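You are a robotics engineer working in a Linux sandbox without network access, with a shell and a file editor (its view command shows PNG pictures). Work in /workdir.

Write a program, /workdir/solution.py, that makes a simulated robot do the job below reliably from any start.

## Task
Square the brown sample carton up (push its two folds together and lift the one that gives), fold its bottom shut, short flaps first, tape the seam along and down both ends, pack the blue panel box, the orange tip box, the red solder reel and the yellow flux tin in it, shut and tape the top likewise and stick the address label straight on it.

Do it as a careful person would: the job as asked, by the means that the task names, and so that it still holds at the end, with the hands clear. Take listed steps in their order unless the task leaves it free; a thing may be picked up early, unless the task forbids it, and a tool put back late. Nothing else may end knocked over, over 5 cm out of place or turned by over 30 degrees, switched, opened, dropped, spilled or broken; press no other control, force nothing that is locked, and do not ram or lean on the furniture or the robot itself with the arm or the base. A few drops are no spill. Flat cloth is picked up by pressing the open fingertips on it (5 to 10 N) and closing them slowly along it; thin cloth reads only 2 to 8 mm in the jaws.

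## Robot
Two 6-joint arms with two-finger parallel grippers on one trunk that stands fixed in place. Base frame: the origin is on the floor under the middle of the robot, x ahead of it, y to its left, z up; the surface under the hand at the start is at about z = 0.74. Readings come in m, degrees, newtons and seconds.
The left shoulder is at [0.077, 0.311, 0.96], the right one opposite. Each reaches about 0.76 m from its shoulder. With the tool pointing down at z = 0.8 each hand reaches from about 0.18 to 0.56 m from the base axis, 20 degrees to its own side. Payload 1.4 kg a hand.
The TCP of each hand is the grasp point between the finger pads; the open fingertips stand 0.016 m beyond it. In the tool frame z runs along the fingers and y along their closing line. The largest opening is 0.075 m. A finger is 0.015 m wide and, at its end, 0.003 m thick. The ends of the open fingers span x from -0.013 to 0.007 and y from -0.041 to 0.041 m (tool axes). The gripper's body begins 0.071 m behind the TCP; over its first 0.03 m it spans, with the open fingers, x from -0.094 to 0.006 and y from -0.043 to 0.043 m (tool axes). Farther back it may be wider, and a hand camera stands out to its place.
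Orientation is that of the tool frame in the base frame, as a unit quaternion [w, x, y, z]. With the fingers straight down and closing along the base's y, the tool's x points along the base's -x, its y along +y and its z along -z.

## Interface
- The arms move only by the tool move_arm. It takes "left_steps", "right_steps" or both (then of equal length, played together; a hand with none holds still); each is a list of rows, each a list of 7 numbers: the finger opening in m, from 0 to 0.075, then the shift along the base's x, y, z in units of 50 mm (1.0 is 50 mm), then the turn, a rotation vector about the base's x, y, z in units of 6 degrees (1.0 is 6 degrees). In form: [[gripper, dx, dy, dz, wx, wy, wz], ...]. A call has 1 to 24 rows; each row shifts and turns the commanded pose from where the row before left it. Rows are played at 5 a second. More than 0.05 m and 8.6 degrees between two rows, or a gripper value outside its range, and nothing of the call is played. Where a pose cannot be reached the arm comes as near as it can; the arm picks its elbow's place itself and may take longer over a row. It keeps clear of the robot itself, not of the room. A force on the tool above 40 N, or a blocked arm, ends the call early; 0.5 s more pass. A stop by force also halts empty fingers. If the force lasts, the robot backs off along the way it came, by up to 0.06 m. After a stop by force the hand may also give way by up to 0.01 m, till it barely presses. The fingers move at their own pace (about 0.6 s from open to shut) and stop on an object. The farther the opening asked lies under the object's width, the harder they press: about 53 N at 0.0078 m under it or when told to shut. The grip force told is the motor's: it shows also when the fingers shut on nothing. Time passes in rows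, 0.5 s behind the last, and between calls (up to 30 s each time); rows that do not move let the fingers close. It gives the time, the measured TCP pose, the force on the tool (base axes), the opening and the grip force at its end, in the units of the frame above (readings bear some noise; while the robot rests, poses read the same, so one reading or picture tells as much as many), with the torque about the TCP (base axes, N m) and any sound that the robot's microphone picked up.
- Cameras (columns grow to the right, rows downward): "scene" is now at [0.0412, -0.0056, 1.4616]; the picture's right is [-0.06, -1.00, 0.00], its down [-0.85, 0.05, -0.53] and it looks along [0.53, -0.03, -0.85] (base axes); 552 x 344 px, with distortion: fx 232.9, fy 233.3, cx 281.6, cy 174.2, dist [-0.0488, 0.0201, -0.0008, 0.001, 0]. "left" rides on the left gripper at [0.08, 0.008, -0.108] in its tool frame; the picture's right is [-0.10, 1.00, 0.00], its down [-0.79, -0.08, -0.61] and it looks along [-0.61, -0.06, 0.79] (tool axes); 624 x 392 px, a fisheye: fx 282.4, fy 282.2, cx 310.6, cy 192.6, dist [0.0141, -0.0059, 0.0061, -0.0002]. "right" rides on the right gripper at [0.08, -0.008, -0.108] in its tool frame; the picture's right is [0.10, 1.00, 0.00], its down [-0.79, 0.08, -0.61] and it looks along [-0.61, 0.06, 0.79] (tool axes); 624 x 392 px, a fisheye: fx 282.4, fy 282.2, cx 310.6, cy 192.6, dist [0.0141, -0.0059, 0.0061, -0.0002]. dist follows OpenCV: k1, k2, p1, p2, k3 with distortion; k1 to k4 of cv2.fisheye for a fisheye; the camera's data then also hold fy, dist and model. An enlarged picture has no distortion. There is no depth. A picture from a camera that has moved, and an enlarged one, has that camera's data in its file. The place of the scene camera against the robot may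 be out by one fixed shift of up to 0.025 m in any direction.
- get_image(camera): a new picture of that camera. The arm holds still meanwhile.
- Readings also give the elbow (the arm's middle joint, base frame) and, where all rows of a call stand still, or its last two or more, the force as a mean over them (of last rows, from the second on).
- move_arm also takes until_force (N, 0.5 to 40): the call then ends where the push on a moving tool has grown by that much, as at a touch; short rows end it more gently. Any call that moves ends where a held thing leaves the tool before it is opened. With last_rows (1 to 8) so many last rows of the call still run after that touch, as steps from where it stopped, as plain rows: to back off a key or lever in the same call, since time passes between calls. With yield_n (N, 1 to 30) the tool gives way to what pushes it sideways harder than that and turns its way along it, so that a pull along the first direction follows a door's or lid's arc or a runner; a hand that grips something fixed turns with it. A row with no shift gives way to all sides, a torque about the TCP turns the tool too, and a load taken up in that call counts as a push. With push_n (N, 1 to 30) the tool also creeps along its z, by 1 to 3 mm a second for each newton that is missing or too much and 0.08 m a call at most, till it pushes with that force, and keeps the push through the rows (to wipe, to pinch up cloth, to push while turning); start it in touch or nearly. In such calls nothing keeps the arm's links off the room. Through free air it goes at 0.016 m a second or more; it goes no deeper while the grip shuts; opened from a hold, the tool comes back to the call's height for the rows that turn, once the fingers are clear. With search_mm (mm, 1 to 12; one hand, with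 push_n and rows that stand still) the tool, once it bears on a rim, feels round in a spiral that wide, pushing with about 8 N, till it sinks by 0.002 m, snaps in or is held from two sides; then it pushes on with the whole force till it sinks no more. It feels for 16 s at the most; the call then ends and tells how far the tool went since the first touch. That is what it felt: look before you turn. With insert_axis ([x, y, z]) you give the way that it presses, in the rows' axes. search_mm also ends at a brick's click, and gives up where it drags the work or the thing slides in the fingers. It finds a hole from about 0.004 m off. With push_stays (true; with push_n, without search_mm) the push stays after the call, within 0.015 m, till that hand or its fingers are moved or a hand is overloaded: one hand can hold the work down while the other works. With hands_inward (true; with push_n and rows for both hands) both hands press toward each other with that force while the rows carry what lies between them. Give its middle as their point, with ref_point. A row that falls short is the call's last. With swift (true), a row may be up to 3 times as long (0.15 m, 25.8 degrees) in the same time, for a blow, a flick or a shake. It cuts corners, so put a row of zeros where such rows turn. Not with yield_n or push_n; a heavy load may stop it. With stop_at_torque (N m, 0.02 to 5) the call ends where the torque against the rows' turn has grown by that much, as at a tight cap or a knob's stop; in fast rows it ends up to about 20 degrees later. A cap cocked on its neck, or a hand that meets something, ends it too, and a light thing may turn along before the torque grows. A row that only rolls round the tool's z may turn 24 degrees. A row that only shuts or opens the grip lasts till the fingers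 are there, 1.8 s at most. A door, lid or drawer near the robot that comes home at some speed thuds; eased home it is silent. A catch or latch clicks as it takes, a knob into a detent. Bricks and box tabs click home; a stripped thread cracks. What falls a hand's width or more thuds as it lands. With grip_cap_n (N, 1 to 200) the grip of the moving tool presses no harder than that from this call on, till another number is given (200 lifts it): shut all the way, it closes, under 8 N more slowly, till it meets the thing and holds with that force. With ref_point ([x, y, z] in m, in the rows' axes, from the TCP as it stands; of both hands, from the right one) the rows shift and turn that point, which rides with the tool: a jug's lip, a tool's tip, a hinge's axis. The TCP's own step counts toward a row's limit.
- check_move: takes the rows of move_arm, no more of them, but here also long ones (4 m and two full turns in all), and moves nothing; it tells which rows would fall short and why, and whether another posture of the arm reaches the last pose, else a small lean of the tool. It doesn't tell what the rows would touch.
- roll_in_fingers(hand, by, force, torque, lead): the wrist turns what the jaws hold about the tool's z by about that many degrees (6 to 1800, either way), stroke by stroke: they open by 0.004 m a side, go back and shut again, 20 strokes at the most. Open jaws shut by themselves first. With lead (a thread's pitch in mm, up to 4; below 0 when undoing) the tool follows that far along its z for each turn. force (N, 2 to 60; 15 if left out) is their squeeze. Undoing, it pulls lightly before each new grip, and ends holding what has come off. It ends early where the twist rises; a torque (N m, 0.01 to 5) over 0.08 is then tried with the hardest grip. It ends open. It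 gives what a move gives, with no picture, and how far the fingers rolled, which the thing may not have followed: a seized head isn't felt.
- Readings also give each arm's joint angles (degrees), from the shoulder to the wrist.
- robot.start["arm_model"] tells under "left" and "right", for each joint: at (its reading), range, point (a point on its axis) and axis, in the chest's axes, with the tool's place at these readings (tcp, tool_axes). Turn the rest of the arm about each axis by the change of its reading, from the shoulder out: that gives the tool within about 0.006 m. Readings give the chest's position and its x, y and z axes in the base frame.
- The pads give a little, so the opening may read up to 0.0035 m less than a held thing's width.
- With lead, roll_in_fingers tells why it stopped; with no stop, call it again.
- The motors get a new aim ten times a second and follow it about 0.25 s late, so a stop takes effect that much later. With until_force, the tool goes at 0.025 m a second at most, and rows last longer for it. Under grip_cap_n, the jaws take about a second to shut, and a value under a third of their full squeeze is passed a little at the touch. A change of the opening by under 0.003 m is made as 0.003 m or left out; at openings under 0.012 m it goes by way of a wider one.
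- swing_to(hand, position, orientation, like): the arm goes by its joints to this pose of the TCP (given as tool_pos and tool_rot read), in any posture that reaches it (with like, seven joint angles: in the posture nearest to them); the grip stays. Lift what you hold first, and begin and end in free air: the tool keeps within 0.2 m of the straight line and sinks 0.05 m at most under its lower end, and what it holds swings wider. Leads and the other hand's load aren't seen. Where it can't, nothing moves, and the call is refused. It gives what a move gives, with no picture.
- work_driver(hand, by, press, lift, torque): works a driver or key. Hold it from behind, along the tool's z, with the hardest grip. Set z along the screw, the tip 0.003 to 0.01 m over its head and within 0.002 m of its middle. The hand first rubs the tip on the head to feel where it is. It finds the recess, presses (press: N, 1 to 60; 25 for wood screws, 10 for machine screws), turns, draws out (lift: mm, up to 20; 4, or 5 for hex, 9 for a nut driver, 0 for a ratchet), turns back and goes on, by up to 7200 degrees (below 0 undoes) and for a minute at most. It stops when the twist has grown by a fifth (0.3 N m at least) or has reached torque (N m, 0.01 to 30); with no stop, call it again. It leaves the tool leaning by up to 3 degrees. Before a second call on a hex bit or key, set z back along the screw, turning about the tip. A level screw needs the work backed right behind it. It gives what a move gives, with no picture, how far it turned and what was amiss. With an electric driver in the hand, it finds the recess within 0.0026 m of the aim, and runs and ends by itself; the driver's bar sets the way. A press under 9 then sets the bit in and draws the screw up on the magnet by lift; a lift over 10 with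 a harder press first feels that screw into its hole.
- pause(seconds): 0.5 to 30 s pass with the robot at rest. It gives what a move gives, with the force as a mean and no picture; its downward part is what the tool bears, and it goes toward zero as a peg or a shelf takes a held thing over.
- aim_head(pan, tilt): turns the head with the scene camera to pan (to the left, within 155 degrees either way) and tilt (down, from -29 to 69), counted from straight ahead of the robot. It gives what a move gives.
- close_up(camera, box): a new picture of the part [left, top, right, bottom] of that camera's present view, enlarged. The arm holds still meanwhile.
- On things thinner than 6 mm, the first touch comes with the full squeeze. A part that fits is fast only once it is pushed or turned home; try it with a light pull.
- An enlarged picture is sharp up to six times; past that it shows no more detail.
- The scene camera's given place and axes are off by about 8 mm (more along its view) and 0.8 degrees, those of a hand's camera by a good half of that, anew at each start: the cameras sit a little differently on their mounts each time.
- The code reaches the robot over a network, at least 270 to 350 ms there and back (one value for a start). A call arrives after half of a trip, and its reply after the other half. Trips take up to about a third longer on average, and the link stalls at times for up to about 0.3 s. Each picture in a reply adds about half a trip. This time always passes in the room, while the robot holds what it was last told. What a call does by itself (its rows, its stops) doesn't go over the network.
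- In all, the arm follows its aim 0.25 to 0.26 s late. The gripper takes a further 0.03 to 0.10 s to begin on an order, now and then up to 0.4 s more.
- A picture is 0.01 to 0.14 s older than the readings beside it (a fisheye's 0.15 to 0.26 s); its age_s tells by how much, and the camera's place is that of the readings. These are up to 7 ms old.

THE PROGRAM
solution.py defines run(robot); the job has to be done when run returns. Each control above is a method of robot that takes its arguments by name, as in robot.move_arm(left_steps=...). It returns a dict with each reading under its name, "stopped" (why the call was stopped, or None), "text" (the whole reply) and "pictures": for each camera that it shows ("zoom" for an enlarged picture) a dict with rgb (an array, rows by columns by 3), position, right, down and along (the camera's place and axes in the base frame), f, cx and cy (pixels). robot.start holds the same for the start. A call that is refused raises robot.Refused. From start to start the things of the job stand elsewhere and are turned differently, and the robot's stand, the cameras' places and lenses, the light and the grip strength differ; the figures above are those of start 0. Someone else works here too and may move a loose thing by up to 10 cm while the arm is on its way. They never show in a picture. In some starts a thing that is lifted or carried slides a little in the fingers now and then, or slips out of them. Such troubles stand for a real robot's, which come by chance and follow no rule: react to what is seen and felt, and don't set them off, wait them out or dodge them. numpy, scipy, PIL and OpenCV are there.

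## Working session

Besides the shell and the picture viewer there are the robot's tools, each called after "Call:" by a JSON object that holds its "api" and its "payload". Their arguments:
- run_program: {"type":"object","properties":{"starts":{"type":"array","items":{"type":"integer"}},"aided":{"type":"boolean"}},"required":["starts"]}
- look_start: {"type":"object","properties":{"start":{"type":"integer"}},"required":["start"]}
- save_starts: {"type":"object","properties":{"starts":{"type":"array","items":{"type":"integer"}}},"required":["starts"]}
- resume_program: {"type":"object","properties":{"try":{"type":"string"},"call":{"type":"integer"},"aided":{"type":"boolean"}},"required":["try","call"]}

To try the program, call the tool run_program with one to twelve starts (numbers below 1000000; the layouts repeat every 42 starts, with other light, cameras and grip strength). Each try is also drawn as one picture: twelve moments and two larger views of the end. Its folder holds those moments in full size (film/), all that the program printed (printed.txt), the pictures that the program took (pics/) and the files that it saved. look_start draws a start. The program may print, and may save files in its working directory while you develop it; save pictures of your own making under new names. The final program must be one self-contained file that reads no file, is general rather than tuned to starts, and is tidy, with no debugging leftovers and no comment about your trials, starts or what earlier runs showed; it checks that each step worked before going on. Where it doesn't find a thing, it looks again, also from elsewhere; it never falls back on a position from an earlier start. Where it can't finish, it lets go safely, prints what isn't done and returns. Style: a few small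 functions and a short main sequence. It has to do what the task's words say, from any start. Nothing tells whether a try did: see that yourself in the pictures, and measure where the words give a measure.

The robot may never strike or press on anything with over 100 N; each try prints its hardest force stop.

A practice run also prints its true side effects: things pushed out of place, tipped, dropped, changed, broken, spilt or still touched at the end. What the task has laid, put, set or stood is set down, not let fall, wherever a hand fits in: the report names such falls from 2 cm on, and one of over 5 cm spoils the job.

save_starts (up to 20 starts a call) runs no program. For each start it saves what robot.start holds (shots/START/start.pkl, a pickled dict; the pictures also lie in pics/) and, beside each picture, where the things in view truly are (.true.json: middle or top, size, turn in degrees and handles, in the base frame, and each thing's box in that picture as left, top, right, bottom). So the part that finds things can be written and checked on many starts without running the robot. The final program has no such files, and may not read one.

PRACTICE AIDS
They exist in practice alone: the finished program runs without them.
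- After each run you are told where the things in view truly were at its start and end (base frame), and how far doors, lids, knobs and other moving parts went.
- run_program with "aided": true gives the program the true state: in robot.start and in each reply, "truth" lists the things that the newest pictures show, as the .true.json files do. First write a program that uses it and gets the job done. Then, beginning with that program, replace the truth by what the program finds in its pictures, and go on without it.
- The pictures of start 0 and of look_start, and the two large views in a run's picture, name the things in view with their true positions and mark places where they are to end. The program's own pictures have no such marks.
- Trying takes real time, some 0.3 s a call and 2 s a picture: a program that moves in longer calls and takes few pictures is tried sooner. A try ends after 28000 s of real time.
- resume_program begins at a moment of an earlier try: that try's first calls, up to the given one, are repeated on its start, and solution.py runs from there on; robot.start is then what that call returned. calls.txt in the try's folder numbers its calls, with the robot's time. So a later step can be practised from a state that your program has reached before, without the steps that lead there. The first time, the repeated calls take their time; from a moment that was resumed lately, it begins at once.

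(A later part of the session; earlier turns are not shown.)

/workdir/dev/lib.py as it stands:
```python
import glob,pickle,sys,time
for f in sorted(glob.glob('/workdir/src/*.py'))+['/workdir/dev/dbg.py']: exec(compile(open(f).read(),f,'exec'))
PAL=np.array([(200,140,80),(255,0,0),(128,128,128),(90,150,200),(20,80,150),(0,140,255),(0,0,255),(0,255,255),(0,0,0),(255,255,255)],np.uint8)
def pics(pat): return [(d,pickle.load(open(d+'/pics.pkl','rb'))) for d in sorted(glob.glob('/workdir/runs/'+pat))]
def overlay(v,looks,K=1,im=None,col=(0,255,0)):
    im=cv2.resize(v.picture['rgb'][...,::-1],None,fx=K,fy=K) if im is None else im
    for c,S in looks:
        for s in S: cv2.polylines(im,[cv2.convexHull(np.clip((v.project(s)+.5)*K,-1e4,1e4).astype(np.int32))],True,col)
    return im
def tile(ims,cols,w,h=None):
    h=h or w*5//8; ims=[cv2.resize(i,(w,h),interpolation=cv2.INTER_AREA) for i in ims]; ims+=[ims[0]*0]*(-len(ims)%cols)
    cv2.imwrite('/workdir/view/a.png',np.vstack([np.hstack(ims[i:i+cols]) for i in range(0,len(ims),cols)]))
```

```bash
cd /workdir; cat src/f_square.py src/g_carry.py src/h_flaps.py
```

```text
# ---------------------------------------------------------------- squaring the carton up

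SLIDE = (37, 100), (0, .1)


def flat_room(bench, spot):
    """How far the flat carton would lie from the nearest thing."""
    grid = np.array(list(product(np.linspace(-.186, .186, 13), np.linspace(-.123, .123, 9), [.01])))
    return bench.room(spot.at() + grid @ spot.axes.T, CARTON)


def at_fold(hand, spot, angle, tilt):
    """The left fingertips at the foot of the opening carton, or the right ones astride its upper right edge.

    The carton slides to the right as it opens, to leave room for its walls to lean over.
    """
    spot = spot.shifted(np.interp(angle, *SLIDE) - np.interp(spot.bend, *SLIDE))
    along, away, _ = spot.axes.T
    if hand == 'left':
        axes = leaning(-away, tilt, along, np.interp(angle, (50, 75, 112), (23, 27, 52)))
        return touching(spot.at(-.111, -.01, np.interp(angle, (16, 37, 75), (0, .005, .008))), axes, -Z)
    axes, width = leaning(-away, tilt, -along, 14), np.interp(angle, (37, 87), (.06, .028))
    return Aim(spot.at(.112 + .153 * cos(angle), -.01, .002 + .153 * sin(angle)), axes, width,
               TIP + vec(np.clip(-.02 * axes[2, 0], -.007, .007), -width / 2, 0))


def at_folds(bench, spot):
    """The easiest way for both hands to open the carton, and its score; it begins just beside the folds."""
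    def way(hand, tilt):
        beside = at_fold(hand, spot, spot.bend, tilt).moved(-SIDE[hand] * .013 * spot.axes[:, 0])
        angles = (75, 100, 112) if hand == 'left' else (75, 110, 135)
        return [aim.moved(.004 * Z) for aim in (beside, *(at_fold(hand, spot, angle, tilt) for angle in angles))]
    return together(way, bench.obstacles(CARTON), (6, -6, 18, 30))


def place_to_open(bench):
    """The spot near the flat carton's own that leaves most room for it and the hands."""
    spot = bench.spots[CARTON]
    spots = [Spot(x, y, yaw) for x in np.arange(max(.3, bench.near + .1), .53, .02)
             for y in np.arange(-.12, .13, .015) for yaw in range(-115, -59, 10)]

    def score(goal):
        halfway = flat_room(bench, spot.toward(goal, .5))
        on_table = min(goal.at(.2)[0], goal.at(-.2)[0]) - bench.near - .06
        return min(flat_room(bench, goal) / .02, 1) + min(halfway / .04, 0) + min(on_table / .02, 0) - (
            goal.apart(spot) + 1.5 * abs(goal.x - .41) + ((goal.yaw + 83) / 45) ** 2)

    spots = sorted([spot] * int(abs(spot.yaw + 85) < 30) + spots, key=score)[-120:]
    return max(spots, key=lambda goal: score(goal) + 2 * min(at_folds(bench, goal.shifted(-.075))[1], .6) + .1 * (goal is spot))


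def drag_flat(bench, goal):
    """Two fingertips press on the flat carton and slide it toward the goal."""
    def plan(spot):
        end = spot.toward(goal, min(1, 60 / (abs(goal.yaw - spot.yaw) + 1)))
        across = heading(-90 - (end.yaw - spot.yaw) / 2 - spot.yaw)[:2] * vec(.11, .08)

        def way(hand, tilt, turn):
            axes = leaning(heading(180 - SIDE[hand] * turn), tilt)
            aims = [touching(spot.toward(end, part).at(*-SIDE[hand] * across, .008), axes, -Z) for part in (0, .33, .67, 1)]
            pull = unit(aims[-1].point - aims[0].point + 1e-6)
            return [aims[0].moved(.05 * Z), aims[0].pressing(-5 * Z), *(aim.pressing(2 * pull - 5 * Z) for aim in aims[1:]),
                    aims[-1].moved(.05 * Z)]
        return together(way, bench.obstacles(CARTON), (10, 25), (20, 50))[0]

    spot = bench.spots[CARTON]
    bench.arms.glide(*bench.approach(CARTON, plan), step=.008)
    bench.spots[CARTON] = spot.toward(goal, min(1, 60 / (abs(goal.yaw - spot.yaw) + 1)))
    bench.find(CARTON)


def lay_out(bench):
    """Brings the flat carton, its print to the right, to where it can be opened."""
    if isinstance(bench.kinds[CARTON], Tube):
        bench.kinds[CARTON], bench.spots[CARTON] = Flat(), bench.spots[CARTON].shifted(.075)._replace(bend=0)
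    spot = bench.find(CARTON)
    plain = [bench.detail.share([spot.shifted(turn=turn).box((.04, .17), (-.025, .025), (.007, .008)).corners()], 'card')
             for turn in (0, 180)]
    if plain[0] > plain[1]:
        bench.spots[CARTON] = spot._replace(yaw=wrap(spot.yaw + 270) - 90)
    for _ in range(6):
        goal = place_to_open(bench)
        if goal.apart(bench.spots[CARTON]) < .012:
            break
        drag_flat(bench, goal)
    bench.kinds[CARTON], bench.spots[CARTON] = Tube(), bench.spots[CARTON].shifted(-.075)


def feel_folds(bench, higher):
    """Puts the fingertips on the folds, and returns a function that gives their aims as the carton opens.

    A flat carton gives only if it is pushed right at its creases, so their height is taken from the table by touch.
    """
    def plan(spot):
        tips = at_folds(bench, spot._replace(bend=spot.bend * (spot.bend > 18)))[0][0]
        return [{hand: aim.moved(height * Z) for hand, aim in tips.items()} for height in (.06, .01, -.013)]

    def stage(angle, part=1.):
        """The right hand presses along the wall that it lifts, and the left one bears that."""
        press = part * np.interp(angle, (10, 25, 50, 75, 100), (18, 13, 9, 5.5, 4))
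        lift = part * np.interp(angle, (0, 55), (0, 4.5))
        push, drag = spot.axes @ vec(cos(angle), 0, sin(angle)) * -press, spot.axes @ vec(-sin(angle), 0, cos(angle)) * lift
        left, right = (at_fold(hand, spot, angle, tilts[hand]).moved(rises[hand] * Z) for hand in SIDE)
        return {'left': left.pressing(NONE, -push - drag),
                'right': right.pressing(push, drag)}

    arms = bench.arms
    near, down = bench.approach(CARTON, plan)
    arms.follow(near, within=.003)
    arms.glide(down, step=.004)
    spot = bench.spots[CARTON]
    spot = bench.spots[CARTON] = spot.shifted(-.013)._replace(bend=spot.bend if spot.bend > 18 else 2)
    along, away, _ = spot.axes.T
    tilts = {hand: np.degrees(np.arcsin(aim.axes[:, 2] @ away)) for hand, aim in down.items()}
    rises = {hand: arms.point(hand, down[hand].at)[2] - TABLE + rise for hand, rise in zip(SIDE, higher)}
    if spot.bend > 2:
        rises['right'] = -.006
    tips = stage(spot.bend, 0)
    arms.follow({'left': tips['left']}, within=.0015, tries=1 + 3 * (higher[0] > 0))
    arms.follow({'right': tips['right'].moved(.026 * along)}, within=.0015, tries=4)
    arms.glide({'right': tips['right'].moved(-.008 * along)}, step=.004)
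    return stage


def open_out(bench, higher):
    """Pushes the folds together, lifts the right one, and holds it past square till the creases have set."""
    def slack(angle, part=1.):
        """Goes on to this angle, and tells how much farther apart the fingertips are than they should be."""
        tips = stage(angle, part)
        if angle < 40:
            arms.glide(tips, step=.005)
        else:
            arms.follow(tips, within=.008, tries=2, step=.006)
        read = [arms.point(hand, aim.at) for hand, aim in tips.items()]
        return norm(read[0] - read[1]) - norm(tips['left'].point - tips['right'].point)

    def gives():
        if slack(spot.bend, .35) < -.032 or (held := slack(spot.bend, .65)) < -.04:
            return False
        return all(-.03 < slack(angle) - held < .011 + .025 * (angle > 40) for angle in
                   (5, 9, 16, 25, 37, 50, 63, 75, 87, 100, 112) if angle > spot.bend)

    arms, stage = bench.arms, feel_folds(bench, higher)
    spot = bench.spots[CARTON]
    if gives():
        spot = bench.spots[CARTON] = spot.shifted(SLIDE[1][1] - np.interp(spot.bend, *SLIDE))._replace(bend=112)
        arms.glide({'left': arms.aim['left'].pressing(NONE).moved(spot.axes @ vec(-.06, 0, .045))})
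        bench.park('left')
        for angle in (120, 127, 131):
            arms.follow({'right': stage(angle)['right']}, within=.008, limit=5, tries=2, step=.008)
        arms.wait(30)
        for angle in (124, 112, 100, 90, 84):
            arms.follow({'right': stage(angle, 0)['right']}, tries=1, step=.008)
    arms.glide({hand: arms.aim[hand].pressing(NONE) for hand in SIDE}, step=.008)
    for hand in 'right', 'left':
        arms.glide({hand: arms.aim[hand].moved(spot.axes @ vec(-SIDE[hand] * .015, 0, .05))})
    bench.find(CARTON)


def square_up(bench):
    for higher in (0, 0), (.0045, -.0015), (0, -.002), (0, .002), (.0025, 0), (.0065, -.003), (0, .003), (0, 0):
        if bench.spots[CARTON].bend < 18:
            lay_out(bench)
        open_out(bench, higher)
        if 80 < bench.spots[CARTON].bend < 105:
            return
    raise Trouble('the carton does not open')


# ---------------------------------------------------------------- moving the squared carton

BOTTOM_UP, UPRIGHT = .171, .1                           # the height of the upper creases


def work_spot(bench, yaw):
    """A place that suits both arms, and where the carton has room to turn."""
    def score(spot):
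        return min(bench.room(spot.at(z=.02)[None], CARTON), .19) - .25 * norm(spot.at() - vec(.39, -.02, TABLE))
    return max((Spot(x, y, yaw) for x in np.arange(max(.3, bench.near + .105), .52, .01)
                for y in np.arange(-.12, .12, .01)), key=score)


def pinched(bench, path, half, force):
    """Stages that carry the carton between two fingertips; path lists their middle and the way from left to right."""
    def way(hand, lean, tilt, roll):
        def aim(middle, azimuth, off=0.):
            inward, away = SIDE[hand] * heading(azimuth), heading(azimuth + 90)
            axes = rot(np.cross(away, Z), tilt) @ leaning(heading(180 + SIDE[hand] * roll), 0, inward, lean)
            return touching(middle - (half + off) * inward, axes, inward).pressing(force * inward * (off == 0))
        return [aim(*path[0], .04).moved(.03 * Z), aim(*path[0], .012), *(aim(*place) for place in path),
                aim(*path[-1], .012), aim(*path[-1], .04).moved(.03 * Z)]
    return together(way, bench.obstacles(CARTON), (30, 24), (0, 15, -15, 30, -30, 45, -45), (50, 42, 65))


def carry(bench, plan):
    stages = bench.approach(CARTON, lambda spot: plan(spot)[0])
    bench.arms.follow(stages[0])
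    bench.arms.glide(*stages[1:], step=.008)


def tip_over(bench, hold, reach, rest, goal):
    """Lifts the carton by a point (y, z) of its end walls, so that it swings round, and sets it down at the goal.

    reach is the point's distance from the farthest lower edge, and rest its height afterwards.
    """
    def plan(spot):
        start, azimuth = spot.at(0, *hold), wrap(spot.yaw + 90, 180) - 90
        roll, level = -np.sign(hold[0]) * spot.axes[:, 1], spot.at(0, hold[0])
        high = level + .05 * roll + (reach + .022) * Z
        path = [(point, azimuth) for point in (start, level + (reach - .017) * Z, level + .02 * roll + (reach + .008) * Z)]
        path += [(high + part * (goal.at(z=reach + .012) - high), azimuth + part * (goal.yaw - azimuth)) for part in (0, .5, 1)]
        return pinched(bench, path + [(goal.at(z=rest), goal.yaw)], LENGTH / 2, 4.5)
    carry(bench, plan)


def stand_up(bench):
    """Scoops up the near upper flap, carries the carton by it, and tips it over its far lower edge at the work spot."""
    def plan(spot):
        def way(hand, first, skew, last, offset):
            def aim(pitch, slope, width=0., part=0., lift=0.):
                bend = (slope - pitch) * (width == 0)
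                body = spot.toward(goal, part).axes @ spin(0, -pitch)
                foot = (1 - part) * spot.at(0, .123, lift) + part * goal.at(0, -WIDTH / 2, lift)
                axes = body @ spin(0, pitch - slope) @ spin(2, -SIDE[hand] * skew) @ frame(Y, -SIDE[hand] * X)
                edge = foot + body @ vec(-SIDE[hand] * offset, -BOTTOM_UP - FLAP * cos(bend), .155 + FLAP * sin(bend))
                return Aim(edge, axes, width, vec(0, -SIDE[hand] * width / 2, -.008))

            start = aim(0, first, .044).opened(.06)
            scoop = [aim(part * first, first, width) for part, width in ((.2, .04), (.5, .025), (.75, .014), (.85, 0))]
            carried = [aim(slope - 4, slope, 0, part, .014) for part, slope in np.linspace((0, first), (1, last), 6)]
            return [start.moved(-.06 * start.axes[:, 2]), start, *scoop, *carried,
                    *(aim(pitch, last, 0, 1) for pitch in np.linspace(last - 4, 90, 3))]
        return either(way, bench.obstacles(CARTON), (20, 30, 40, 50), (20, 30, 10), (84, 78, 72), (0, .04))[0]

    arms, goal = bench.arms, work_spot(bench, -90)
    for _ in range(4):
        bench.park()
        stages = bench.approach(CARTON, plan)
        hand, = stages[0]
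        arms.follow(stages[0])
        arms.glide(*stages[1:5], step=.008)
        arms.wait(.5)
        if arms.width(hand) > .001 and arms.glide(*stages[5:], step=.01):
            bench.kinds[CARTON], bench.spots[CARTON] = Standing(BOTTOM_UP, 'short'), goal
        arms.let_go(hand, .04)
        bench.find(CARTON)
        if isinstance(bench.kinds[CARTON], Standing):
            return
    raise Trouble('the carton cannot be stood up')


def bring(bench, yaw):
    """Slides and turns the standing carton to the work spot, at this yaw."""
    for _ in range(7):
        goal = work_spot(bench, yaw)
        if bench.spots[CARTON].apart(goal) < .018:
            return

        def stroke(spot):
            sense = np.sign(goal.yaw - spot.yaw)
            azimuth = wrap(spot.yaw + 88 + 8 * sense, 90) - 88 - 8 * sense
            turn = np.clip(goal.yaw - spot.yaw, -138 - azimuth, -36 - azimuth)
            return azimuth, goal._replace(yaw=spot.yaw + turn, bend=spot.bend)

        def plan(spot):
            azimuth, end = stroke(spot)
            places = [spot.toward(end, part) for part in np.linspace(0, 1, 7)]
            path = [(place.at(z=bench.kinds[CARTON].rim - .025 + .004 * (place is not places[0])),
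                     azimuth + place.yaw - spot.yaw) for place in places]
            return pinched(bench, path, LENGTH / 2 if abs(sin(azimuth - spot.yaw)) < .5 else WIDTH / 2, 6)

        carry(bench, plan)
        bench.spots[CARTON] = stroke(bench.spots[CARTON])[1]
        bench.find(CARTON)
    raise Trouble('the carton does not come to its place')


# ---------------------------------------------------------------- folding the flaps

def at_flap(bench, side, half, angle, axes, off=0., crease=.26):
    """Shut fingertips that fold the flap on the +x side of this spot, or stand off it. crease is its moment in N m."""
    flap = side.axes @ spin(1, -angle)
    aim = touching(side.at(half, 0, bench.kinds[CARTON].rim) + flap @ vec(.002 + off, 0, .058), axes, -flap[:, 0])
    across = crease / .058 * np.interp(angle, (-5, 10, 35, 90, 140), (0, 1, 1, .65, .5))
    return aim if off else aim.pressing(NONE, -flap @ vec(across, 0, 1.5 * (5 < angle < 80)))


def fold_pair(bench, plan, back):
    """Folds two opposite flaps at once, so that the carton stays put, and holds them till the creases have set."""
    stages = bench.approach(CARTON, plan)
    bench.arms.follow(*stages[:-back], within=.005, tries=2)
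    bench.arms.wait(30)
    bench.arms.glide(*stages[-back:], step=.012)


def fold_short(bench, most):
    def plan(spot):
        def way(hand, tilt, aside):
            side = spot.shifted(0, aside, 90 + 90 * SIDE[hand])
            axes = leaning(-spot.axes[:, 1], tilt, -side.axes[:, 0], 15)
            first = at_flap(bench, side, .112, 0, axes, .025)
            return [first.moved(.05 * Z), first, *(at_flap(bench, side, .112, angle, axes) for angle in angles),
                    *(at_flap(bench, side, .112, angle, axes, .004) for angle in (120, 95, 70)),
                    at_flap(bench, side, .112, 70, axes, .004).moved(.09 * Z)]
        return together(way, bench.obstacles(CARTON) + bench.kinds[CARTON].boxes(spot)[3:], (20, 10, 30), (-.005, .01))[0]

    angles = np.linspace(0, most, 12)
    fold_pair(bench, plan, 4)
    bench.kinds[CARTON] = bench.kinds[CARTON]._replace(pair='long')
    bench.spots[CARTON] = bench.spots[CARTON]._replace(bend=0)
    bench.find(CARTON)


def fold_long(bench):
    def plan(spot):
        def way(hand, tilt, lean):
            side = spot.shifted(turn=180 - 90 * SIDE[hand])

            def aim(angle, off=0.):
                axes = leaning(-SIDE[hand] * spot.axes[:, 0], 10 + SIDE[hand] * 25 + tilt, -side.axes[:, 0],
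                               26 - 4 * SIDE[hand] + lean + angle / 9)
                return at_flap(bench, side, .0765, angle, axes, off, .3)
            return [aim(0, .025).moved(.05 * Z), aim(0, .025), *map(aim, range(0, 91, 10)),
                    *(aim(angle, .012) for angle in (80, 55, 30)), aim(20, .025).moved(.04 * Z)]
        return together(way, bench.obstacles(CARTON), (0, -10, 10), (0, 8, 16))[0]

    fold_pair(bench, plan, 4)
    bench.spots[CARTON] = bench.spots[CARTON]._replace(bend=50)
    bench.find(CARTON)
```

```bash
cd /workdir; cat src/c_see.py src/d_things.py src/e_bench.py
```

```text
# ---------------------------------------------------------------- seeing

# log(red / green) and log(blue / green), counted from the table's
HUES = {'table': (0, 0), 'blue': (-.12, .25), 'grey': (.23, -.25), 'card': (.45, -.59), 'tape': (.62, -.83),
        'orange': (.78, -.96), 'red': (1.1, -.36), 'pink': (.6, -.22), 'yellow': (.36, -1.3)}
COLOURS = [*HUES, 'dark', 'white']
FINGERS = np.array([(x, s * y, z) for s in (1, -1) for x, y, z in
                    ((.007, .003, .016), (-.008, .003, .016), (.007, .023, -.05), (-.07, .023, -.05))])


def logs(picture):
    return np.log(cv2.GaussianBlur(picture['rgb'].astype(np.float32), (0, 0), .8) + 8)


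def table_colour(picture):
    """The commonest bluish colour."""
    light = logs(picture)
    blueness = light[..., 2] - light[..., 0]
    return np.median(light[blueness > .75 * np.percentile(blueness, 93)], 0)


class View:
    """A picture sorted into colours, with its camera corrected by `fix` (a shift and a turn)."""

    def __init__(self, picture, table, fix=np.zeros(6)):
        self.picture = picture
        self.correct(fix)
        self.matrix = np.array([[picture['f'], 0, picture['cx']], [0, picture.get('fy', picture['f']), picture['cy']],
                                [0, 0, 1]])
        self.dist = vec(*picture.get('dist', np.zeros(5)))
        self.fisheye = picture.get('model') == 'fisheye'
        light = logs(picture) - table
        hue = light[..., (0, 2)] - light[..., 1:2]
        self.colour = np.argmin([((hue - centre) ** 2).sum(-1) for centre in HUES.values()], 0)
        grey = self.colour == COLOURS.index('grey')
        self.colour[grey & (light[..., 1] < -.05)] = COLOURS.index('dark')
        self.colour[grey & (light[..., 1] > .3)] = COLOURS.index('white')

    def correct(self, fix):
        self.origin = self.picture['position'] + fix[:3]
        self.axes = cv2.Rodrigues(fix[3:])[0] @ np.column_stack([self.picture[k] for k in ('right', 'down', 'along')])

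    def project(self, points):
        local = (points - self.origin) @ self.axes
        flat = local[..., :2] / np.maximum(local[..., 2:], .01)
        radius, k = np.linalg.norm(flat, axis=-1, keepdims=True) + 1e-9, self.dist
        if self.fisheye:
            flat = flat / radius * np.arctan(radius) * np.polyval([*k[::-1], 1], np.arctan(radius) ** 2)
        else:
            flat = flat * (1 + k[0] * radius ** 2 + k[1] * radius ** 4)
        return flat * np.diag(self.matrix)[:2] + self.matrix[:2, 2]

    def on_level(self, pixels, z):
        """Where the pixels' rays meet the height z."""
        undistort = cv2.fisheye.undistortPoints if self.fisheye else cv2.undistortPoints
        flat = undistort(np.reshape(pixels, (-1, 1, 2)).astype(float), self.matrix, self.dist)[:, 0]
        rays = np.c_[flat, np.ones(len(flat))] @ self.axes.T
        return self.origin + rays * (z - self.origin[2]) / rays[:, 2:]

    def has(self, colours):
        return np.isin(self.colour, [COLOURS.index(name) for name in colours.split()])

    def draw(self, solids):
        """The mask of convex solids, each given by its corners."""
        mask = np.zeros(self.colour.shape, np.uint8)
        for corners in solids:
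            pixels = np.clip(self.project(corners) * 16, -1e6, 1e6).astype(np.int32)
            cv2.fillConvexPoly(mask, cv2.convexHull(pixels), 1, shift=4)
        return mask

    def share(self, solids, colours, outside=()):
        """How much of the solids' outline has these colours."""
        mask = self.draw(solids) > self.draw(outside)
        return self.has(colours)[mask].mean() if mask.any() else 0.

    def blobs(self, colours, z, outside=()):
        """The patches of these colours as points at height z, the largest first."""
        mask = cv2.morphologyEx((self.has(colours) > self.draw(outside)).astype(np.uint8), cv2.MORPH_OPEN, np.ones((2, 2)))
        count, labels, stats, _ = cv2.connectedComponentsWithStats(mask)
        order = 1 + np.argsort(-stats[1:, cv2.CC_STAT_AREA])
        return [self.on_level(np.argwhere(labels == i)[:, ::-1], z) for i in order[:8] if stats[i, cv2.CC_STAT_AREA] > 8]

    def fit(self, looks, guesses, moves, outside=()):
        """The values for which looks(values), a list of (colours, solids), covers its colours best."""
        other = np.where(self.has('table'), -1, -.2)
        worth = {colours: np.where(self.has(colours) > self.draw(outside), 1, other).astype(np.float32)
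                 for colours, _ in looks(guesses[0])}

        def score(values):
            total, covered = 0., np.zeros(self.colour.shape, np.uint8)
            for colours, solids in looks(values):
                mask = cv2.subtract(self.draw(solids), covered)
                total += cv2.mean(worth[colours], mask)[0] * cv2.countNonZero(mask)
                covered |= mask
            return total

        def climb(values, sizes):
            best = score(values)
            for size in sizes:
                before = None
                while before != best:
                    before = best
                    for move in np.vstack([moves, -moves]) * size:
                        while (tried := score(values + move)) > best:
                            best, values = tried, values + move
            return values, best

        guesses = sorted((vec(*guess) for guess in guesses), key=score)[-4:]
        return climb(max((climb(guess, (4, 2)) for guess in guesses), key=lambda found: found[1])[0], (1, .5, .25))[0]

    def fingertip(self, tcp, axes, reach):
        """The pixel of the shut fingers' tip, within `reach` of where it should be, and how well the wedge fits."""
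        tip = tcp + axes @ TIP
        pixel = self.project(tip)
        scale = self.matrix[0, 0] / ((tip - self.origin) @ self.axes[:, 2])
        half, room = int(.022 * scale), int(reach * scale)
        edge = 2 * (half + room)
        column, row = np.clip(np.round(pixel), 0, np.array(self.colour.shape[::-1])).astype(int) + edge
        wedge = np.pad(self.draw([tcp + FINGERS @ axes.T]), edge)[row - half:row + half + 1, column - half:column + half + 1]
        ring = cv2.dilate(wedge, np.ones((half // 2 * 2 + 1,) * 2)) - wedge
        template = (wedge / max(wedge.sum(), 1) - ring / max(ring.sum(), 1)).astype(np.float32)
        dark = np.pad(self.has('dark').astype(np.float32), edge, constant_values=.5)
        half += room
        match = cv2.matchTemplate(dark[row - half:row + half + 1, column - half:column + half + 1], template, cv2.TM_CCORR)
        _, quality, _, place = cv2.minMaxLoc(match)
        return pixel + place - room, quality


def camera_fix(sightings):
    """The scene camera's shift and turn that put the fingertips, each a (view, tcp, axes), where they are seen."""
    fix = np.zeros(6)
    for reach in (.055, .015):
        found = [(view, tcp + axes @ TIP, *view.fingertip(tcp, axes, reach)) for view, tcp, axes in sightings]
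        found = [entry for entry in found if entry[3] > .6]

        def misses(fix):
            for view, *_ in sightings:
                view.correct(fix)
            return np.array([(view.project(tip) - pixel) / view.matrix[0, 0] * norm(tip - view.origin)
                             for view, tip, pixel, _ in found]).ravel()

        prior = vec(.02, .02, .02, .012, .012, .012)
        fix = least_squares(lambda fix: np.r_[misses(fix) / .003, fix / prior], fix, loss='soft_l1', x_scale=prior).x
        agreeing = (np.linalg.norm(misses(fix).reshape(-1, 2), axis=1) < .01).sum()
    return fix, agreeing


# ---------------------------------------------------------------- the things

LENGTH, WIDTH, HEIGHT, FLAP = .227, .157, .1, .075      # the carton's outside
CARTON, GUN, FEEDER = 'carton', 'tape gun', 'label feeder'


class Spot(NamedTuple):
    """Where a thing stands on the table, how it is turned, and how far the carton's creases are bent."""
    x: float
    y: float
    yaw: float
    bend: float = 0.

    @property
    def axes(self):
        return spin(2, self.yaw)

    def at(self, x=0., y=0., z=0.):
        return vec(self.x, self.y, TABLE) + self.axes @ vec(x, y, z)

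    def shifted(self, x=0., y=0., turn=0.):
        return Spot(*self.at(x, y)[:2], self.yaw + turn, self.bend)

    def toward(self, other, part):
        return Spot(*(vec(*self) + part * (vec(*other) - self)))

    def apart(self, other):
        """How far a point a hand's width from the middle is from its place in the other spot."""
        return norm(self.at() - other.at()) + .1 * abs(np.radians(self.yaw - other.yaw))

    def box(self, x, y, z):
        """The box over these three ranges of the thing's own axes."""
        low, high = np.transpose([x, y, z])
        return Box(self.at(*(low + high) / 2), (high - low) / 2, self.axes)

    def block(self, length, width, height):
        return self.box((-length / 2, length / 2), (-width / 2, width / 2), (0, height))

    def drum(self, radius, heights, x=0., y=0.):
        rim = spin(2, np.arange(0, 360, 20))[..., 0] * radius
        return np.vstack([self.at(x, y, z) + rim for z in heights])


class Item(NamedTuple):
    colour: str
    size: tuple
    period: int             # the turn after which it looks the same; 0 if it is round
    bends = ()              # bends to try, from the least to the most, if it has creases

    def boxes(self, spot):
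        return [spot.block(*self.size)]

    def looks(self, spot):
        solid = spot.block(*self.size).corners() if self.period else spot.drum(self.size[0] / 2, (0, self.size[2]))
        return [(self.colour, [solid])]


class Gun:
    """Lies on its side; x runs from the handle to the roller."""
    colour, size, period, bends = 'red', (.3, .125, .055), 360, ()

    def boxes(self, spot):
        return [spot.box((-.154, -.02), (-.03, -.004), (0, .045)), spot.box((-.018, .092), (-.035, .05), (0, .058)),
                spot.box((-.005, .08), (-.048, .063), (0, .058)), spot.box((.08, .154), (-.063, -.02), (0, .055))]

    def looks(self, spot):
        return [('red', [spot.box((-.1535, -.03), (-.028, -.006), (.014, .044)).corners(),
                         spot.drum(.034, (.055,), .037, .0075)]),
                ('tape orange', [spot.drum(.055, (.005, .053), .037, .0075)]),
                ('dark', [spot.drum(.0125, (.004, .054), .141, -.05)])]


class Feeder:
    """The label hangs over its edge toward -y."""
    colour, size, period, bends = 'dark', (.12, .118, .075), 360, ()

    def boxes(self, spot):
        return [spot.block(*self.size), spot.box((-.031, .031), (-.083, 0), (.07, .076))]

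    def looks(self, spot):
        return [('white', [spot.box((-.031, .031), (-.083, .017), (.074, .075)).corners()]),
                ('dark', [spot.box((-.059, .059), (-.05, .059), (0, .075)).corners()])]


class Flat:
    """The carton as it comes; the fold that gives is toward +x, and the bottom flaps are toward -y."""
    colour, size, period, bends = 'card', (.372, .246, .008), 180, ()

    def boxes(self, spot):
        return [spot.block(*self.size)]

    def looks(self, spot):
        return [('card', [spot.block(*self.size).corners()])]


class Tube:
    """The opened carton on its side; bend is the angle of its short walls to the table."""
    colour, size, period, bends = 'card', (.33, .246, .157), 180, (2, 45, 90, 120)

    def boxes(self, spot):
        shift, height = .152 * cos(spot.bend), .152 * sin(spot.bend) + .005
        return [spot.box((part * shift - .114 + min(0, shift / 3), part * shift + .114 + max(0, shift / 3)),
                         (-.123, .123), (part * height, (part + 1 / 3) * height)) for part in (0, 1 / 3, 2 / 3)]

    def looks(self, spot):
        floor = spot.block(LENGTH, .246, .004 + .004 * cos(spot.bend)).corners()
        return [('card', [np.vstack([floor, floor + spot.axes @ vec(cos(spot.bend), 0, sin(spot.bend)) * .153])])]


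class Standing(NamedTuple):
    """The squared carton, x along its seam; bend is how far the pair of flaps being worked on is folded in."""
    rim: float              # the height of the upper creases
    pair: str
    colour, size, period, bends = 'card tape', (.3, .2, .24), 180, (-60, 0, 50, 95)

    def boxes(self, spot):
        short, long = (spot.bend, 0) if self.pair == 'short' else (90, spot.bend)
        flaps = []
        for turn, half, across, angle in ((0, .112, .072, short), (180, .112, .072, short),
                                          (90, .0765, .11, long), (270, .0765, .11, long)):
            axes = spin(2, spot.yaw + turn) @ spin(1, -angle)
            flaps.append(Box(spot.shifted(turn=turn).at(half, 0, self.rim) + axes[:, 2] * FLAP / 2,
                             vec(.002, across, FLAP / 2), axes))
        return [spot.block(LENGTH, WIDTH, self.rim), *flaps]

    def looks(self, spot):
        return [(self.colour, [box.corners() for box in self.boxes(spot)])]


ITEMS = {'blue panel box': Item('blue', (.08, .046, .038), 180),
         'orange tip box': Item('orange tape', (.1, .032, .024), 180),
         'red solder reel': Item('red pink', (.052, .052, .032), 0),
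         'yellow flux tin': Item('yellow', (.048, .048, .03), 0)}


class Bench:
    """What is known of the table and the things on it."""

    def __init__(self, arms):
        self.arms = arms
        self.fix = np.zeros(6)
        self.kinds = {GUN: Gun(), CARTON: Flat(), FEEDER: Feeder(), **ITEMS}
        self.spots = {}
        self.furniture = [Box(vec(.5, 0, .72), vec(.5, 1, .1)), Box(vec(.85, 0, .9), vec(.25, .35, .15)),
                          Box(vec(.5, .75, 1), vec(1, .2, 1))]
        self.park()
        arms.call('aim_head', pan=0, tilt=55)
        self.table = table_colour(self.picture('get_image', camera='scene'))
        self.wide()

    def picture(self, name, **arguments):
        return next(iter(self.arms.call(name, **arguments)['pictures'].values()))

    def wide(self):
        self.whole = View(self.picture('get_image', camera='scene'), self.table, self.fix)
        return self.whole

    def close(self, point, half):
        """An enlarged view that reaches `half` above and below the point."""
        size = self.whole.colour.shape[::-1]
        half = vec(1.4, 1) * half * self.whole.matrix[0, 0] / ((point - self.whole.origin) @ self.whole.axes[:, 2])
        middle = np.clip(self.whole.project(point), half, size - half)
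        box = [int(edge) for edge in (*(middle - half), *(middle + half))]
        self.detail = View(self.picture('close_up', camera='scene', box=box), self.table, self.fix)
        return self.detail

    def from_hand(self, hand):
        picture = self.picture('get_image', camera=hand)
        return View(picture, table_colour(picture))

    def things(self, *but):
        return [box for name, spot in self.spots.items() if name not in but for box in self.kinds[name].boxes(spot)]

    def obstacles(self, *but):
        return self.furniture + self.things(*but)

    def go(self, stage, *but):
        """Takes the hands through free air to their aims, in whichever order that can be done."""
        waiting = []
        for hand, aim in stage.items():
            if self.arms.plan(hand, aim, self.obstacles(*but)) is None:
                waiting.append(hand)
            else:
                self.arms.travel(hand, aim, self.obstacles(*but))
        for hand in waiting:
            self.arms.travel(hand, stage[hand], self.obstacles(*but))

    def park(self, *hands):
        self.go({hand: Aim(vec(.25, .4 * SIDE[hand], .99), leaning(heading(-160 * SIDE[hand])))
                 for hand in hands or SIDE})

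    def calibrate(self):
        """Corrects the scene camera's pose by where it sees the fingertips."""
        sightings = []
        for pair in (((.28, .12, .86), (.5, -.1, .86)), ((.5, .1, .86), (.28, -.12, .86)),
                     ((.38, .05, .86), (.44, -.28, .86)), ((.38, .07, .97), (.38, -.07, .97)),
                     ((.5, .2, .89), (.38, -.03, .86))):
            self.go({hand: Aim(vec(*point), leaning(-X, 15, -SIDE[hand] * Y, 35)) for hand, point in zip(SIDE, pair)})
            view = self.close(np.mean(pair, 0), .18)
            for hand, s in SIDE.items():
                tcp, axes = self.arms.pose(hand)
                sightings.append((view, tcp + vec(.002, .007 * s, 0), axes))     # a leaning hand droops
        self.fix, agreeing = camera_fix(sightings)
        self.park()
        if agreeing < 6:
            raise Trouble('the scene camera does not see the fingertips')

    def survey(self):
        """Finds the table's edges, the board at its back, the wall beside it, and all things."""
        top = self.wide().blobs('table', TABLE)[0]
        (self.near, self.right), (far, self.left) = np.percentile(top[:, :2], (.2, 99.8), axis=0)
        self.near += .005
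        self.back = far - .21
        self.furniture = [Box(vec(self.near + .35, 0, TABLE - .1), vec(.36, 1, .1)),
                          Box(vec(far, (self.left + self.right) / 2, .9), vec(.21, .24, .16)),
                          Box(vec(.5, self.left + .22, 1), vec(1, .2, 1))]
        for name in self.kinds:
            self.find(name)

    def hiding(self, name):
        """The outlines of what else is known to stand about."""
        return [self.furniture[1].corners(), TRUNK[0].corners()] * (name != CARTON) + [
            solid for other, spot in self.spots.items() if other != name and self.kinds[other].size[2] > .01
            for _, solids in self.kinds[other].looks(spot) for solid in solids]

    def patches(self, name, view):
        """The places on the table where the view shows the thing's colour."""
        kind = self.kinds[name]
        middles = [np.median(patch, 0) for patch in view.blobs(kind.colour, TABLE + .7 * kind.size[2], self.hiding(name))]
        return [Spot(x, y, 0) for x, y, _ in middles if self.near < x < self.back + .1 and self.right < y < self.left][:4]

    def match(self, name, view, guesses):
        """The spot near one of the guesses where the view shows this thing, or None."""
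        kind, hiding = self.kinds[name], self.hiding(name)
        guesses = guesses + [guess._replace(bend=bend) for guess in guesses for bend in kind.bends]
        moves = [(.002, 0, 0, 0), (0, .002, 0, 0), *[(0, 0, .2 / kind.size[0], 0)] * bool(kind.period),
                 *[(0, 0, 0, 2), (*.005 * heading(guesses[0].yaw)[:2], 0, 2)] * bool(kind.bends)]

        def spot_of(values):
            return Spot(*values[:3], np.clip(values[3], min(kind.bends, default=0), max(kind.bends, default=0)))

        spot = spot_of(view.fit(lambda values: kind.looks(spot_of(values)), guesses, np.array(moves), hiding))
        shares = [[view.share(solids, colours, hiding) for colours in (own, 'table')]
                  for own, solids in kind.looks(spot) if kind.colour in own]
        return spot if all(own > .2 and own > 2 * table for own, table in shares) else None

    def search(self, name, view):
        """Where the thing is in this view, however it is turned, or None."""
        last = self.spots.get(name, Spot(0, 0, -90))
        guesses = [Spot(place.x, place.y, last.yaw + turn - self.kinds[name].period / 2, last.bend)
                   for place in self.patches(name, view) for turn in range(0, self.kinds[name].period + 1, 15)]
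        return self.match(name, view, guesses) if guesses else None

    def close_on(self, name, spot):
        size = self.kinds[name].size
        return self.close(spot.at(z=size[2] / 2), .06 + .45 * max(size))

    def sightings(self, name):
        """Tries where the thing was, then all over the table, then again with the arms out of the way."""
        if name in self.spots:
            yield self.match(name, self.close_on(name, self.spots[name]), [self.spots[name]])
            self.wide()
        for _ in range(2):
            for place in self.patches(name, self.whole):
                yield self.search(name, self.close_on(name, place))
            self.park()
            self.wide()

    def find(self, name):
        spot = next(filter(None, self.sightings(name)), None)
        if spot is None:
            raise Trouble('the %s is nowhere to be seen' % name)
        self.spots[name] = spot
        return spot

    def approach(self, name, plan):
        """Goes to the first stage of plan(spot), afresh if the thing has moved by then. Returns the other stages."""
        for _ in range(4):
            spot = self.spots[name]
            stages = plan(spot)
            self.go(stages[0])
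            if self.find(name).apart(spot) < .012:
                return stages[1:]
        raise Trouble('the %s does not stay in one place' % name)

    def room(self, points, *but):
        """How far the points are from the nearest thing."""
        balls = np.c_[points, np.zeros(len(points))]
        return min(box.gap(balls).min() for box in self.furniture[1:] + self.things(*but))
```

```bash
cd /workdir; cat dev/dbg.py dev/x3.py dev/x4.py dev/res dev/lg dev/v dev/offline.py
```

```text
# ---- development hooks
import pickle, time, traceback
np.set_printoptions(precision=4, suppress=True, linewidth=220)
class D: n=0; warn=0; truth={}; fresh={}; pics=[]; hist={}; t=0; keep=0; tag=''
def log(*a):
    s=' '.join(str(np.round(x,4)) if isinstance(x,(np.ndarray,float)) else '(%.3f,%.3f,%.0f)'%x if isinstance(x,Spot) else str(x) for x in a)
    open('log.txt','a').write(s+'\n')
def mm(v): return np.round(np.asarray(v)*1000).astype(int)
_call=Arms.call
def call(s,name,**k):
    r=_call(s,name,**k); D.n+=1; D.t=r.get('t',D.t)
    T={t['name'].replace('brown sample carton','C'):t for t in r.get('truth',[])}
    if r.get('pictures'):
        D.fresh=T; D.truth.update(T)
        if D.keep:
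            for pic in r['pictures'].values(): D.pics.append(dict(n=D.n,tag=D.tag,pic=pic,truth=T,reading={k:v for k,v in s.reading.items() if k not in('pictures','text','truth','arm_model')}))
    extra=[l for l in r['text'].split('\n') if not l.startswith(('left_','right_','chest','head','t: ','left joints','right joints','truth','stops so far','hardest press'))]
    if extra and name not in('close_up','get_image') and extra!=['heard: rip']: D.warn+=1; D.warn<40 and log('  !',D.n,name,str(extra).replace('; the commanded pose is now the measured one','').replace(' (the readings are from after the stop)','').replace(', approached as far as the arm can','')[:200])
    return r
Arms.call=call
def st(a,tag=''):
    o=[f'#{D.n} t={D.t}',tag]
    for h in SIDE:
        if h in a.aim: o+=[h[0].upper(),mm(a.point(h,a.aim[h].at)),'e',mm(a.point(h,a.aim[h].at)-a.aim[h].point),'F',np.round(a.reading[h+'_ft_force']).astype(int),'w',a.width(h)]
    log(*o)
def ct():
    c=D.fresh.get('C'); o=[]
    if c: o+=['C',c['centre'],c['yaw'],c['tilt']]
    o+=[''.join(w[0] for w in k.split()[1:])+'=%d'%t['now'] for k,t in sorted(D.fresh.items()) if 'now' in t]
    log('    true',*o)
def dump(): pickle.dump(D.pics,open('pics.pkl','wb'))
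def true_spot(name,T=None):
    T=T or D.truth; t=T.get({CARTON:'C',GUN:'red tape gun'}.get(name,name))
    if not t: return None
    s=Spot(*t['centre'][:2],t['yaw'])
    return s.shifted(.075) if name==CARTON else s
def errors(b):
    o=[]
    for n,s in b.spots.items():
        t=true_spot(n); p=b.kinds[n].period
        o.append(n.split()[-1]+(' ?' if not t else ' %d,%d,%d'%(*mm(s.at()-t.at())[:2],wrap(s.yaw-t.yaw,p) if p else 0)))
    return ' | '.join(o)
def mark(b,name):
    a=b.arms; robot=a.robot; a.robot=None; a.reading={k:v for k,v in a.reading.items() if k not in('pictures','truth','arm_model')}
    w=b.whole; keep=w.colour,w.picture; w.colour=np.zeros(w.colour.shape,np.uint8); w.picture={k:v for k,v in w.picture.items() if k!='rgb'}
    det=b.__dict__.pop('detail',None)
    import io,zlib
    class P(pickle.Pickler):
        def persistent_id(s,o): return o.__name__ if isinstance(o,type) and globals().get(o.__name__) is o else None
    f=io.BytesIO(); P(f).dump((D.n,b)); D.hist[name]=(D.n,zlib.compress(f.getvalue())); a.robot=robot; w.colour,w.picture=keep; b.detail=det
    pickle.dump(D.hist,open('state.pkl','wb')); log('== %s  call %d  t=%.0f'%(name,D.n,D.t))
def unmark(blob,robot=None):
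    import io,zlib
    class U(pickle.Unpickler):
        def persistent_load(s,n): return globals()[n]
    D.n,b=U(io.BytesIO(zlib.decompress(blob))).load(); b.arms.robot=robot; return b
def carton_truth(b):
    T=D.fresh; k=b.kinds[CARTON]; c=T.get('C')
    if not c: return None
    if isinstance(k,Flat): return true_spot(CARTON,T)
    if isinstance(k,Tube): return Spot(*c['centre'][:2],c['yaw'])
    t=T.get('C inside')
    if 'C left wall' in T and 'C right wall' in T:
        l,r=vec(*T['C left wall']['centre']),vec(*T['C right wall']['centre']); return Spot(*((l+r)/2)[:2],angle_of(*(r-l)[:2]))
    if t: return Spot(*t['top'][:2],t['yaw'])
_find=Bench.find
def find(b,name):
    s=_find(b,name); t=carton_truth(b) if name==CARTON else true_spot(name,D.fresh); p=b.kinds[name].period
    o=['#%d t=%.0f'%(D.n,D.t),'find',name.split()[-1],'(%.3f,%.3f,%.0f,%.0f)'%s]
    if t: o+=['err %d,%d,%d'%(*mm(s.at()-t.at())[:2],wrap(s.yaw-t.yaw,p) if p else 0)]
    if name==CARTON and D.fresh: o+=['tilt',D.fresh.get('C',{}).get('tilt')]+[''.join(w[0] for w in k.split()[1:])+'=%d'%t['now'] for k,t in sorted(D.fresh.items()) if 'now' in t]
    log(*o); return s
Bench.find=find
_together=together
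def together(way,*a,**k):
    r=_together(way,*a,**k)
    if r[1]<.4 and 'at_folds' not in way.__qualname__: log('  low comfort',way.__qualname__.split('.')[0],'%.2f'%r[1])
    return r
_either=either
def either(way,*a,**k):
    r=_either(way,*a,**k)
    if r[1]<.4: log('  low comfort',way.__qualname__.split('.')[0],'%.2f'%r[1])
    return r
def peek(b,tag='',point=None,half=.19):
    b.close(b.spots[CARTON].at(z=.1) if point is None else point,half); st(b.arms,tag); ct()
RESUME=None
def steps(robot,STEPS):
    import base64
    t=time.time(); b=None; names=[n for n,_ in STEPS]
    try:
        if RESUME:
            b=unmark(base64.b64decode(RESUME[1]),robot); b.arms.reading={**b.arms.reading,**robot.start}; STEPS=STEPS[names.index(RESUME[0])+1:] if RESUME[0] in names else STEPS
        else: b=Bench(Arms(robot)); b.calibrate(); b.survey(); log(b.fix,'edges',mm([b.near,b.back,b.left,b.right])); mark(b,'survey')
        for name,f in STEPS:
            D.tag=name; D.b=b; f(b); mark(b,name)
    except Exception: log(traceback.format_exc()[-700:])
    log('real %.0f sim %.0f calls %d'%(time.time()-t,D.t,D.n)); dump()
def why(hand,aims,obstacles,load=None):
    c=comfort(hand,aims,obstacles,load); i=int(c.argmin()); aim=aims[i]; q=joints(hand,aim); m=np.minimum(q-LOW,HIGH-q)
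    if m.min()/14<=c[i]+1e-6: return '%s[%d] %.2f J%d=%.0f'%(hand[0],i,c[i],m.argmin()+1,q[m.argmin()])
    best=min(obstacles+TRUNK,key=lambda box: comfort(hand,[aim],[box],load)[0]+1e-6*(box is not TRUNK[0])); tool=hand_balls(aim.grip)
    if load is not None: tool=np.vstack([tool,load])
    B=arm_balls(hand,q,tool); g=best.gap(B); k=int((g+np.r_[np.full(13,-.03),-np.minimum(.2*(TIP[2]-tool[:,2]),.022)]).argmin())
    return '%s[%d] %.2f %s gap %d to %s'%(hand[0],i,c[i],'link%d'%k if k<13 else 'tool%s'%mm(tool[k-13,:3]),g[k]*1000,mm(best.middle))
_glide=Arms.glide
def glide(a,*S,**k):
    if D.split and len(S)>1: return all([glide(a,s,**k) for s in S])
    r=_glide(a,*S,**k); s=S[-1]
    if D.verbose>1: D.b.close(D.b.spots[CARTON].at(z=.08),.2)
    if D.verbose:
        o=['#%d'%D.n]
        for h in s: o+=[h[0].upper(),mm(a.point(h,s[h].at)-s[h].point),np.round(a.reading[h+'_ft_force']).astype(int),'w%d'%(a.width(h)*1000)]
        for h in s if D.joints else (): o+=['q',np.round(joints(h,s[h])).astype(int),np.round(np.delete(a.reading[h+'_joint angles'],2)).astype(int),'lead',np.round(a.lead[h],1)]
        if D.verbose>1: o+=[mm(D.fresh.get('C',{}).get('centre',[0,0])[:2]),D.fresh.get('C',{}).get('yaw'),D.fresh.get('C',{}).get('tilt')]+[''.join(w[0] for w in k.split()[1:])+'=%d'%t['now'] for k,t in sorted(D.fresh.items()) if 'now' in t and abs(t['now'])>1.5]
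        if D.zs: o+=['%s=%d'%(''.join(w[0] for w in k.split()),round(t['centre'][2]*1000-740)) for k,t in sorted(D.fresh.items()) if k.startswith('C ') and 'centre' in t]
        log(*o)
    return r
Arms.glide=glide; D.verbose=0; D.joints=0; D.split=0; D.zs=0
def run(robot):
    steps(robot,[('square',square_up),('stand',stand_up),('bring',lambda b: bring(b,-90)),('short',lambda b: fold_short(b,147)),('turn',lambda b: bring(b,-40)),('long',fold_long)])
def once(b):
    D.verbose=2; b.arms.wait=lambda s: 1/0
    f=Arms.follow; Arms.follow=lambda a,*S,**k: f(a,*S[:8],**k)
    fold_short(b,147)
def run(robot):
    steps(robot,[('short',once)])
#!/bin/bash
# res <try dir prefix> <mark> <runner files...>: solution.py that goes on from that mark
cd /workdir; R=$(ls -d runs/$1* | head -1); M=$2; shift; shift
python3 - $R $M <<'PY'
import sys,pickle,base64
n,blob=pickle.load(open(sys.argv[1]+'/state.pkl','rb'))[sys.argv[2]]
open('dev/_state.py','w').write('RESUME=%r\n'%((sys.argv[2],base64.b64encode(blob).decode()),)); print(sys.argv[1],'call',n)
PY
dev/mk dev/dbg.py dev/_state.py "$@"
#!/bin/bash
# lg <run prefix> <from mark or -> [lines]: the log from that mark on
cd /workdir; for d in runs/$1*; do echo $d; if [ "${2:--}" = - ]; then cat $d/log.txt; else sed -n "/== $2 /,\$p" $d/log.txt; fi | grep -v -E '^ +(File|D.tag|~|raise|steps|Traceback)|^Traceback|^$' | sed -E 's/ [a-z]{2,3}f=-?[01]\b//g; s/ +/ /g; s/\[ /[/g; s/ w 0.0( |$)/ /g; s/; the commanded pose is now the measured one//; s/ bw=[0-9]+//; s/ rw=[0-9]+//' | cut -c1-170 | head -${3:-60}; done
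#!/bin/bash
# tile the last run's pictures: v cols width pattern [n-th last run]
cd /workdir; R=$(dev/last ${4:-1}); python3 dev/tile.py view/a.png $1 $2 $(ls $R/pics/*.png | grep -v /000_ | grep -E "${3:-.}")
exec(open('/workdir/dev/lib.py').read())
import json,os
os.makedirs('/tmp/fake',exist_ok=True); os.chdir('/tmp/fake')
def truth(s):
    o={}
    for c in ('left','right','scene'):
        d=json.load(open(f'/workdir/shots/{s}/pics/000_{c}.true.json'))
        for t in d['things']: o[t['name'].replace('brown sample carton','C')]=t
    return o
exec(open('/workdir/dev/fake.py').read().split("if __name__")[0].replace("S={}; exec(open('/workdir/solution.py').read(),S);","S=globals();"))
SCORES=[]
class Dry(Bench):
    def __init__(s,n):
        T=truth(n); s.arms=Arms(Fake(n)); s.kinds={GUN:Gun(),CARTON:Flat(),FEEDER:Feeder(),**ITEMS}; s.n=n
        if 'C' not in T: t=T['C inside']; T['C']=dict(centre=Spot(*t['top'][:2],t['yaw']).at(0,.042),yaw=t['yaw'])
        if 'red tape gun' not in T: T['red tape gun']=dict(centre=(.369,-.356),yaw=10)
        s.spots={k:true_spot(k,T) for k in s.kinds}; g=s.spots[GUN]; s.near=max(.18,g.x-.195); far=g.x+.5; s.back=far-.21; s.left=g.y+.865; s.right=g.y-.32
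        s.furniture=[Box(vec(s.near+.35,0,TABLE-.1),vec(.36,1,.1)),Box(vec(far,(s.left+s.right)/2,.9),vec(.21,.24,.16)),Box(vec(.5,s.left+.22,1),vec(1,.2,1))]
        s.park()
    def find(s,name): return s.spots[name]
_tog=together
def together(*a,**k):
    r=_tog(*a,**k); SCORES.append(r[1]); return r
_eit=either
def either(*a,**k):
    r=_eit(*a,**k); SCORES.append(r[1]); return r
def F(s): return '(%.2f,%.2f,%.0f)'%s[:3]
```

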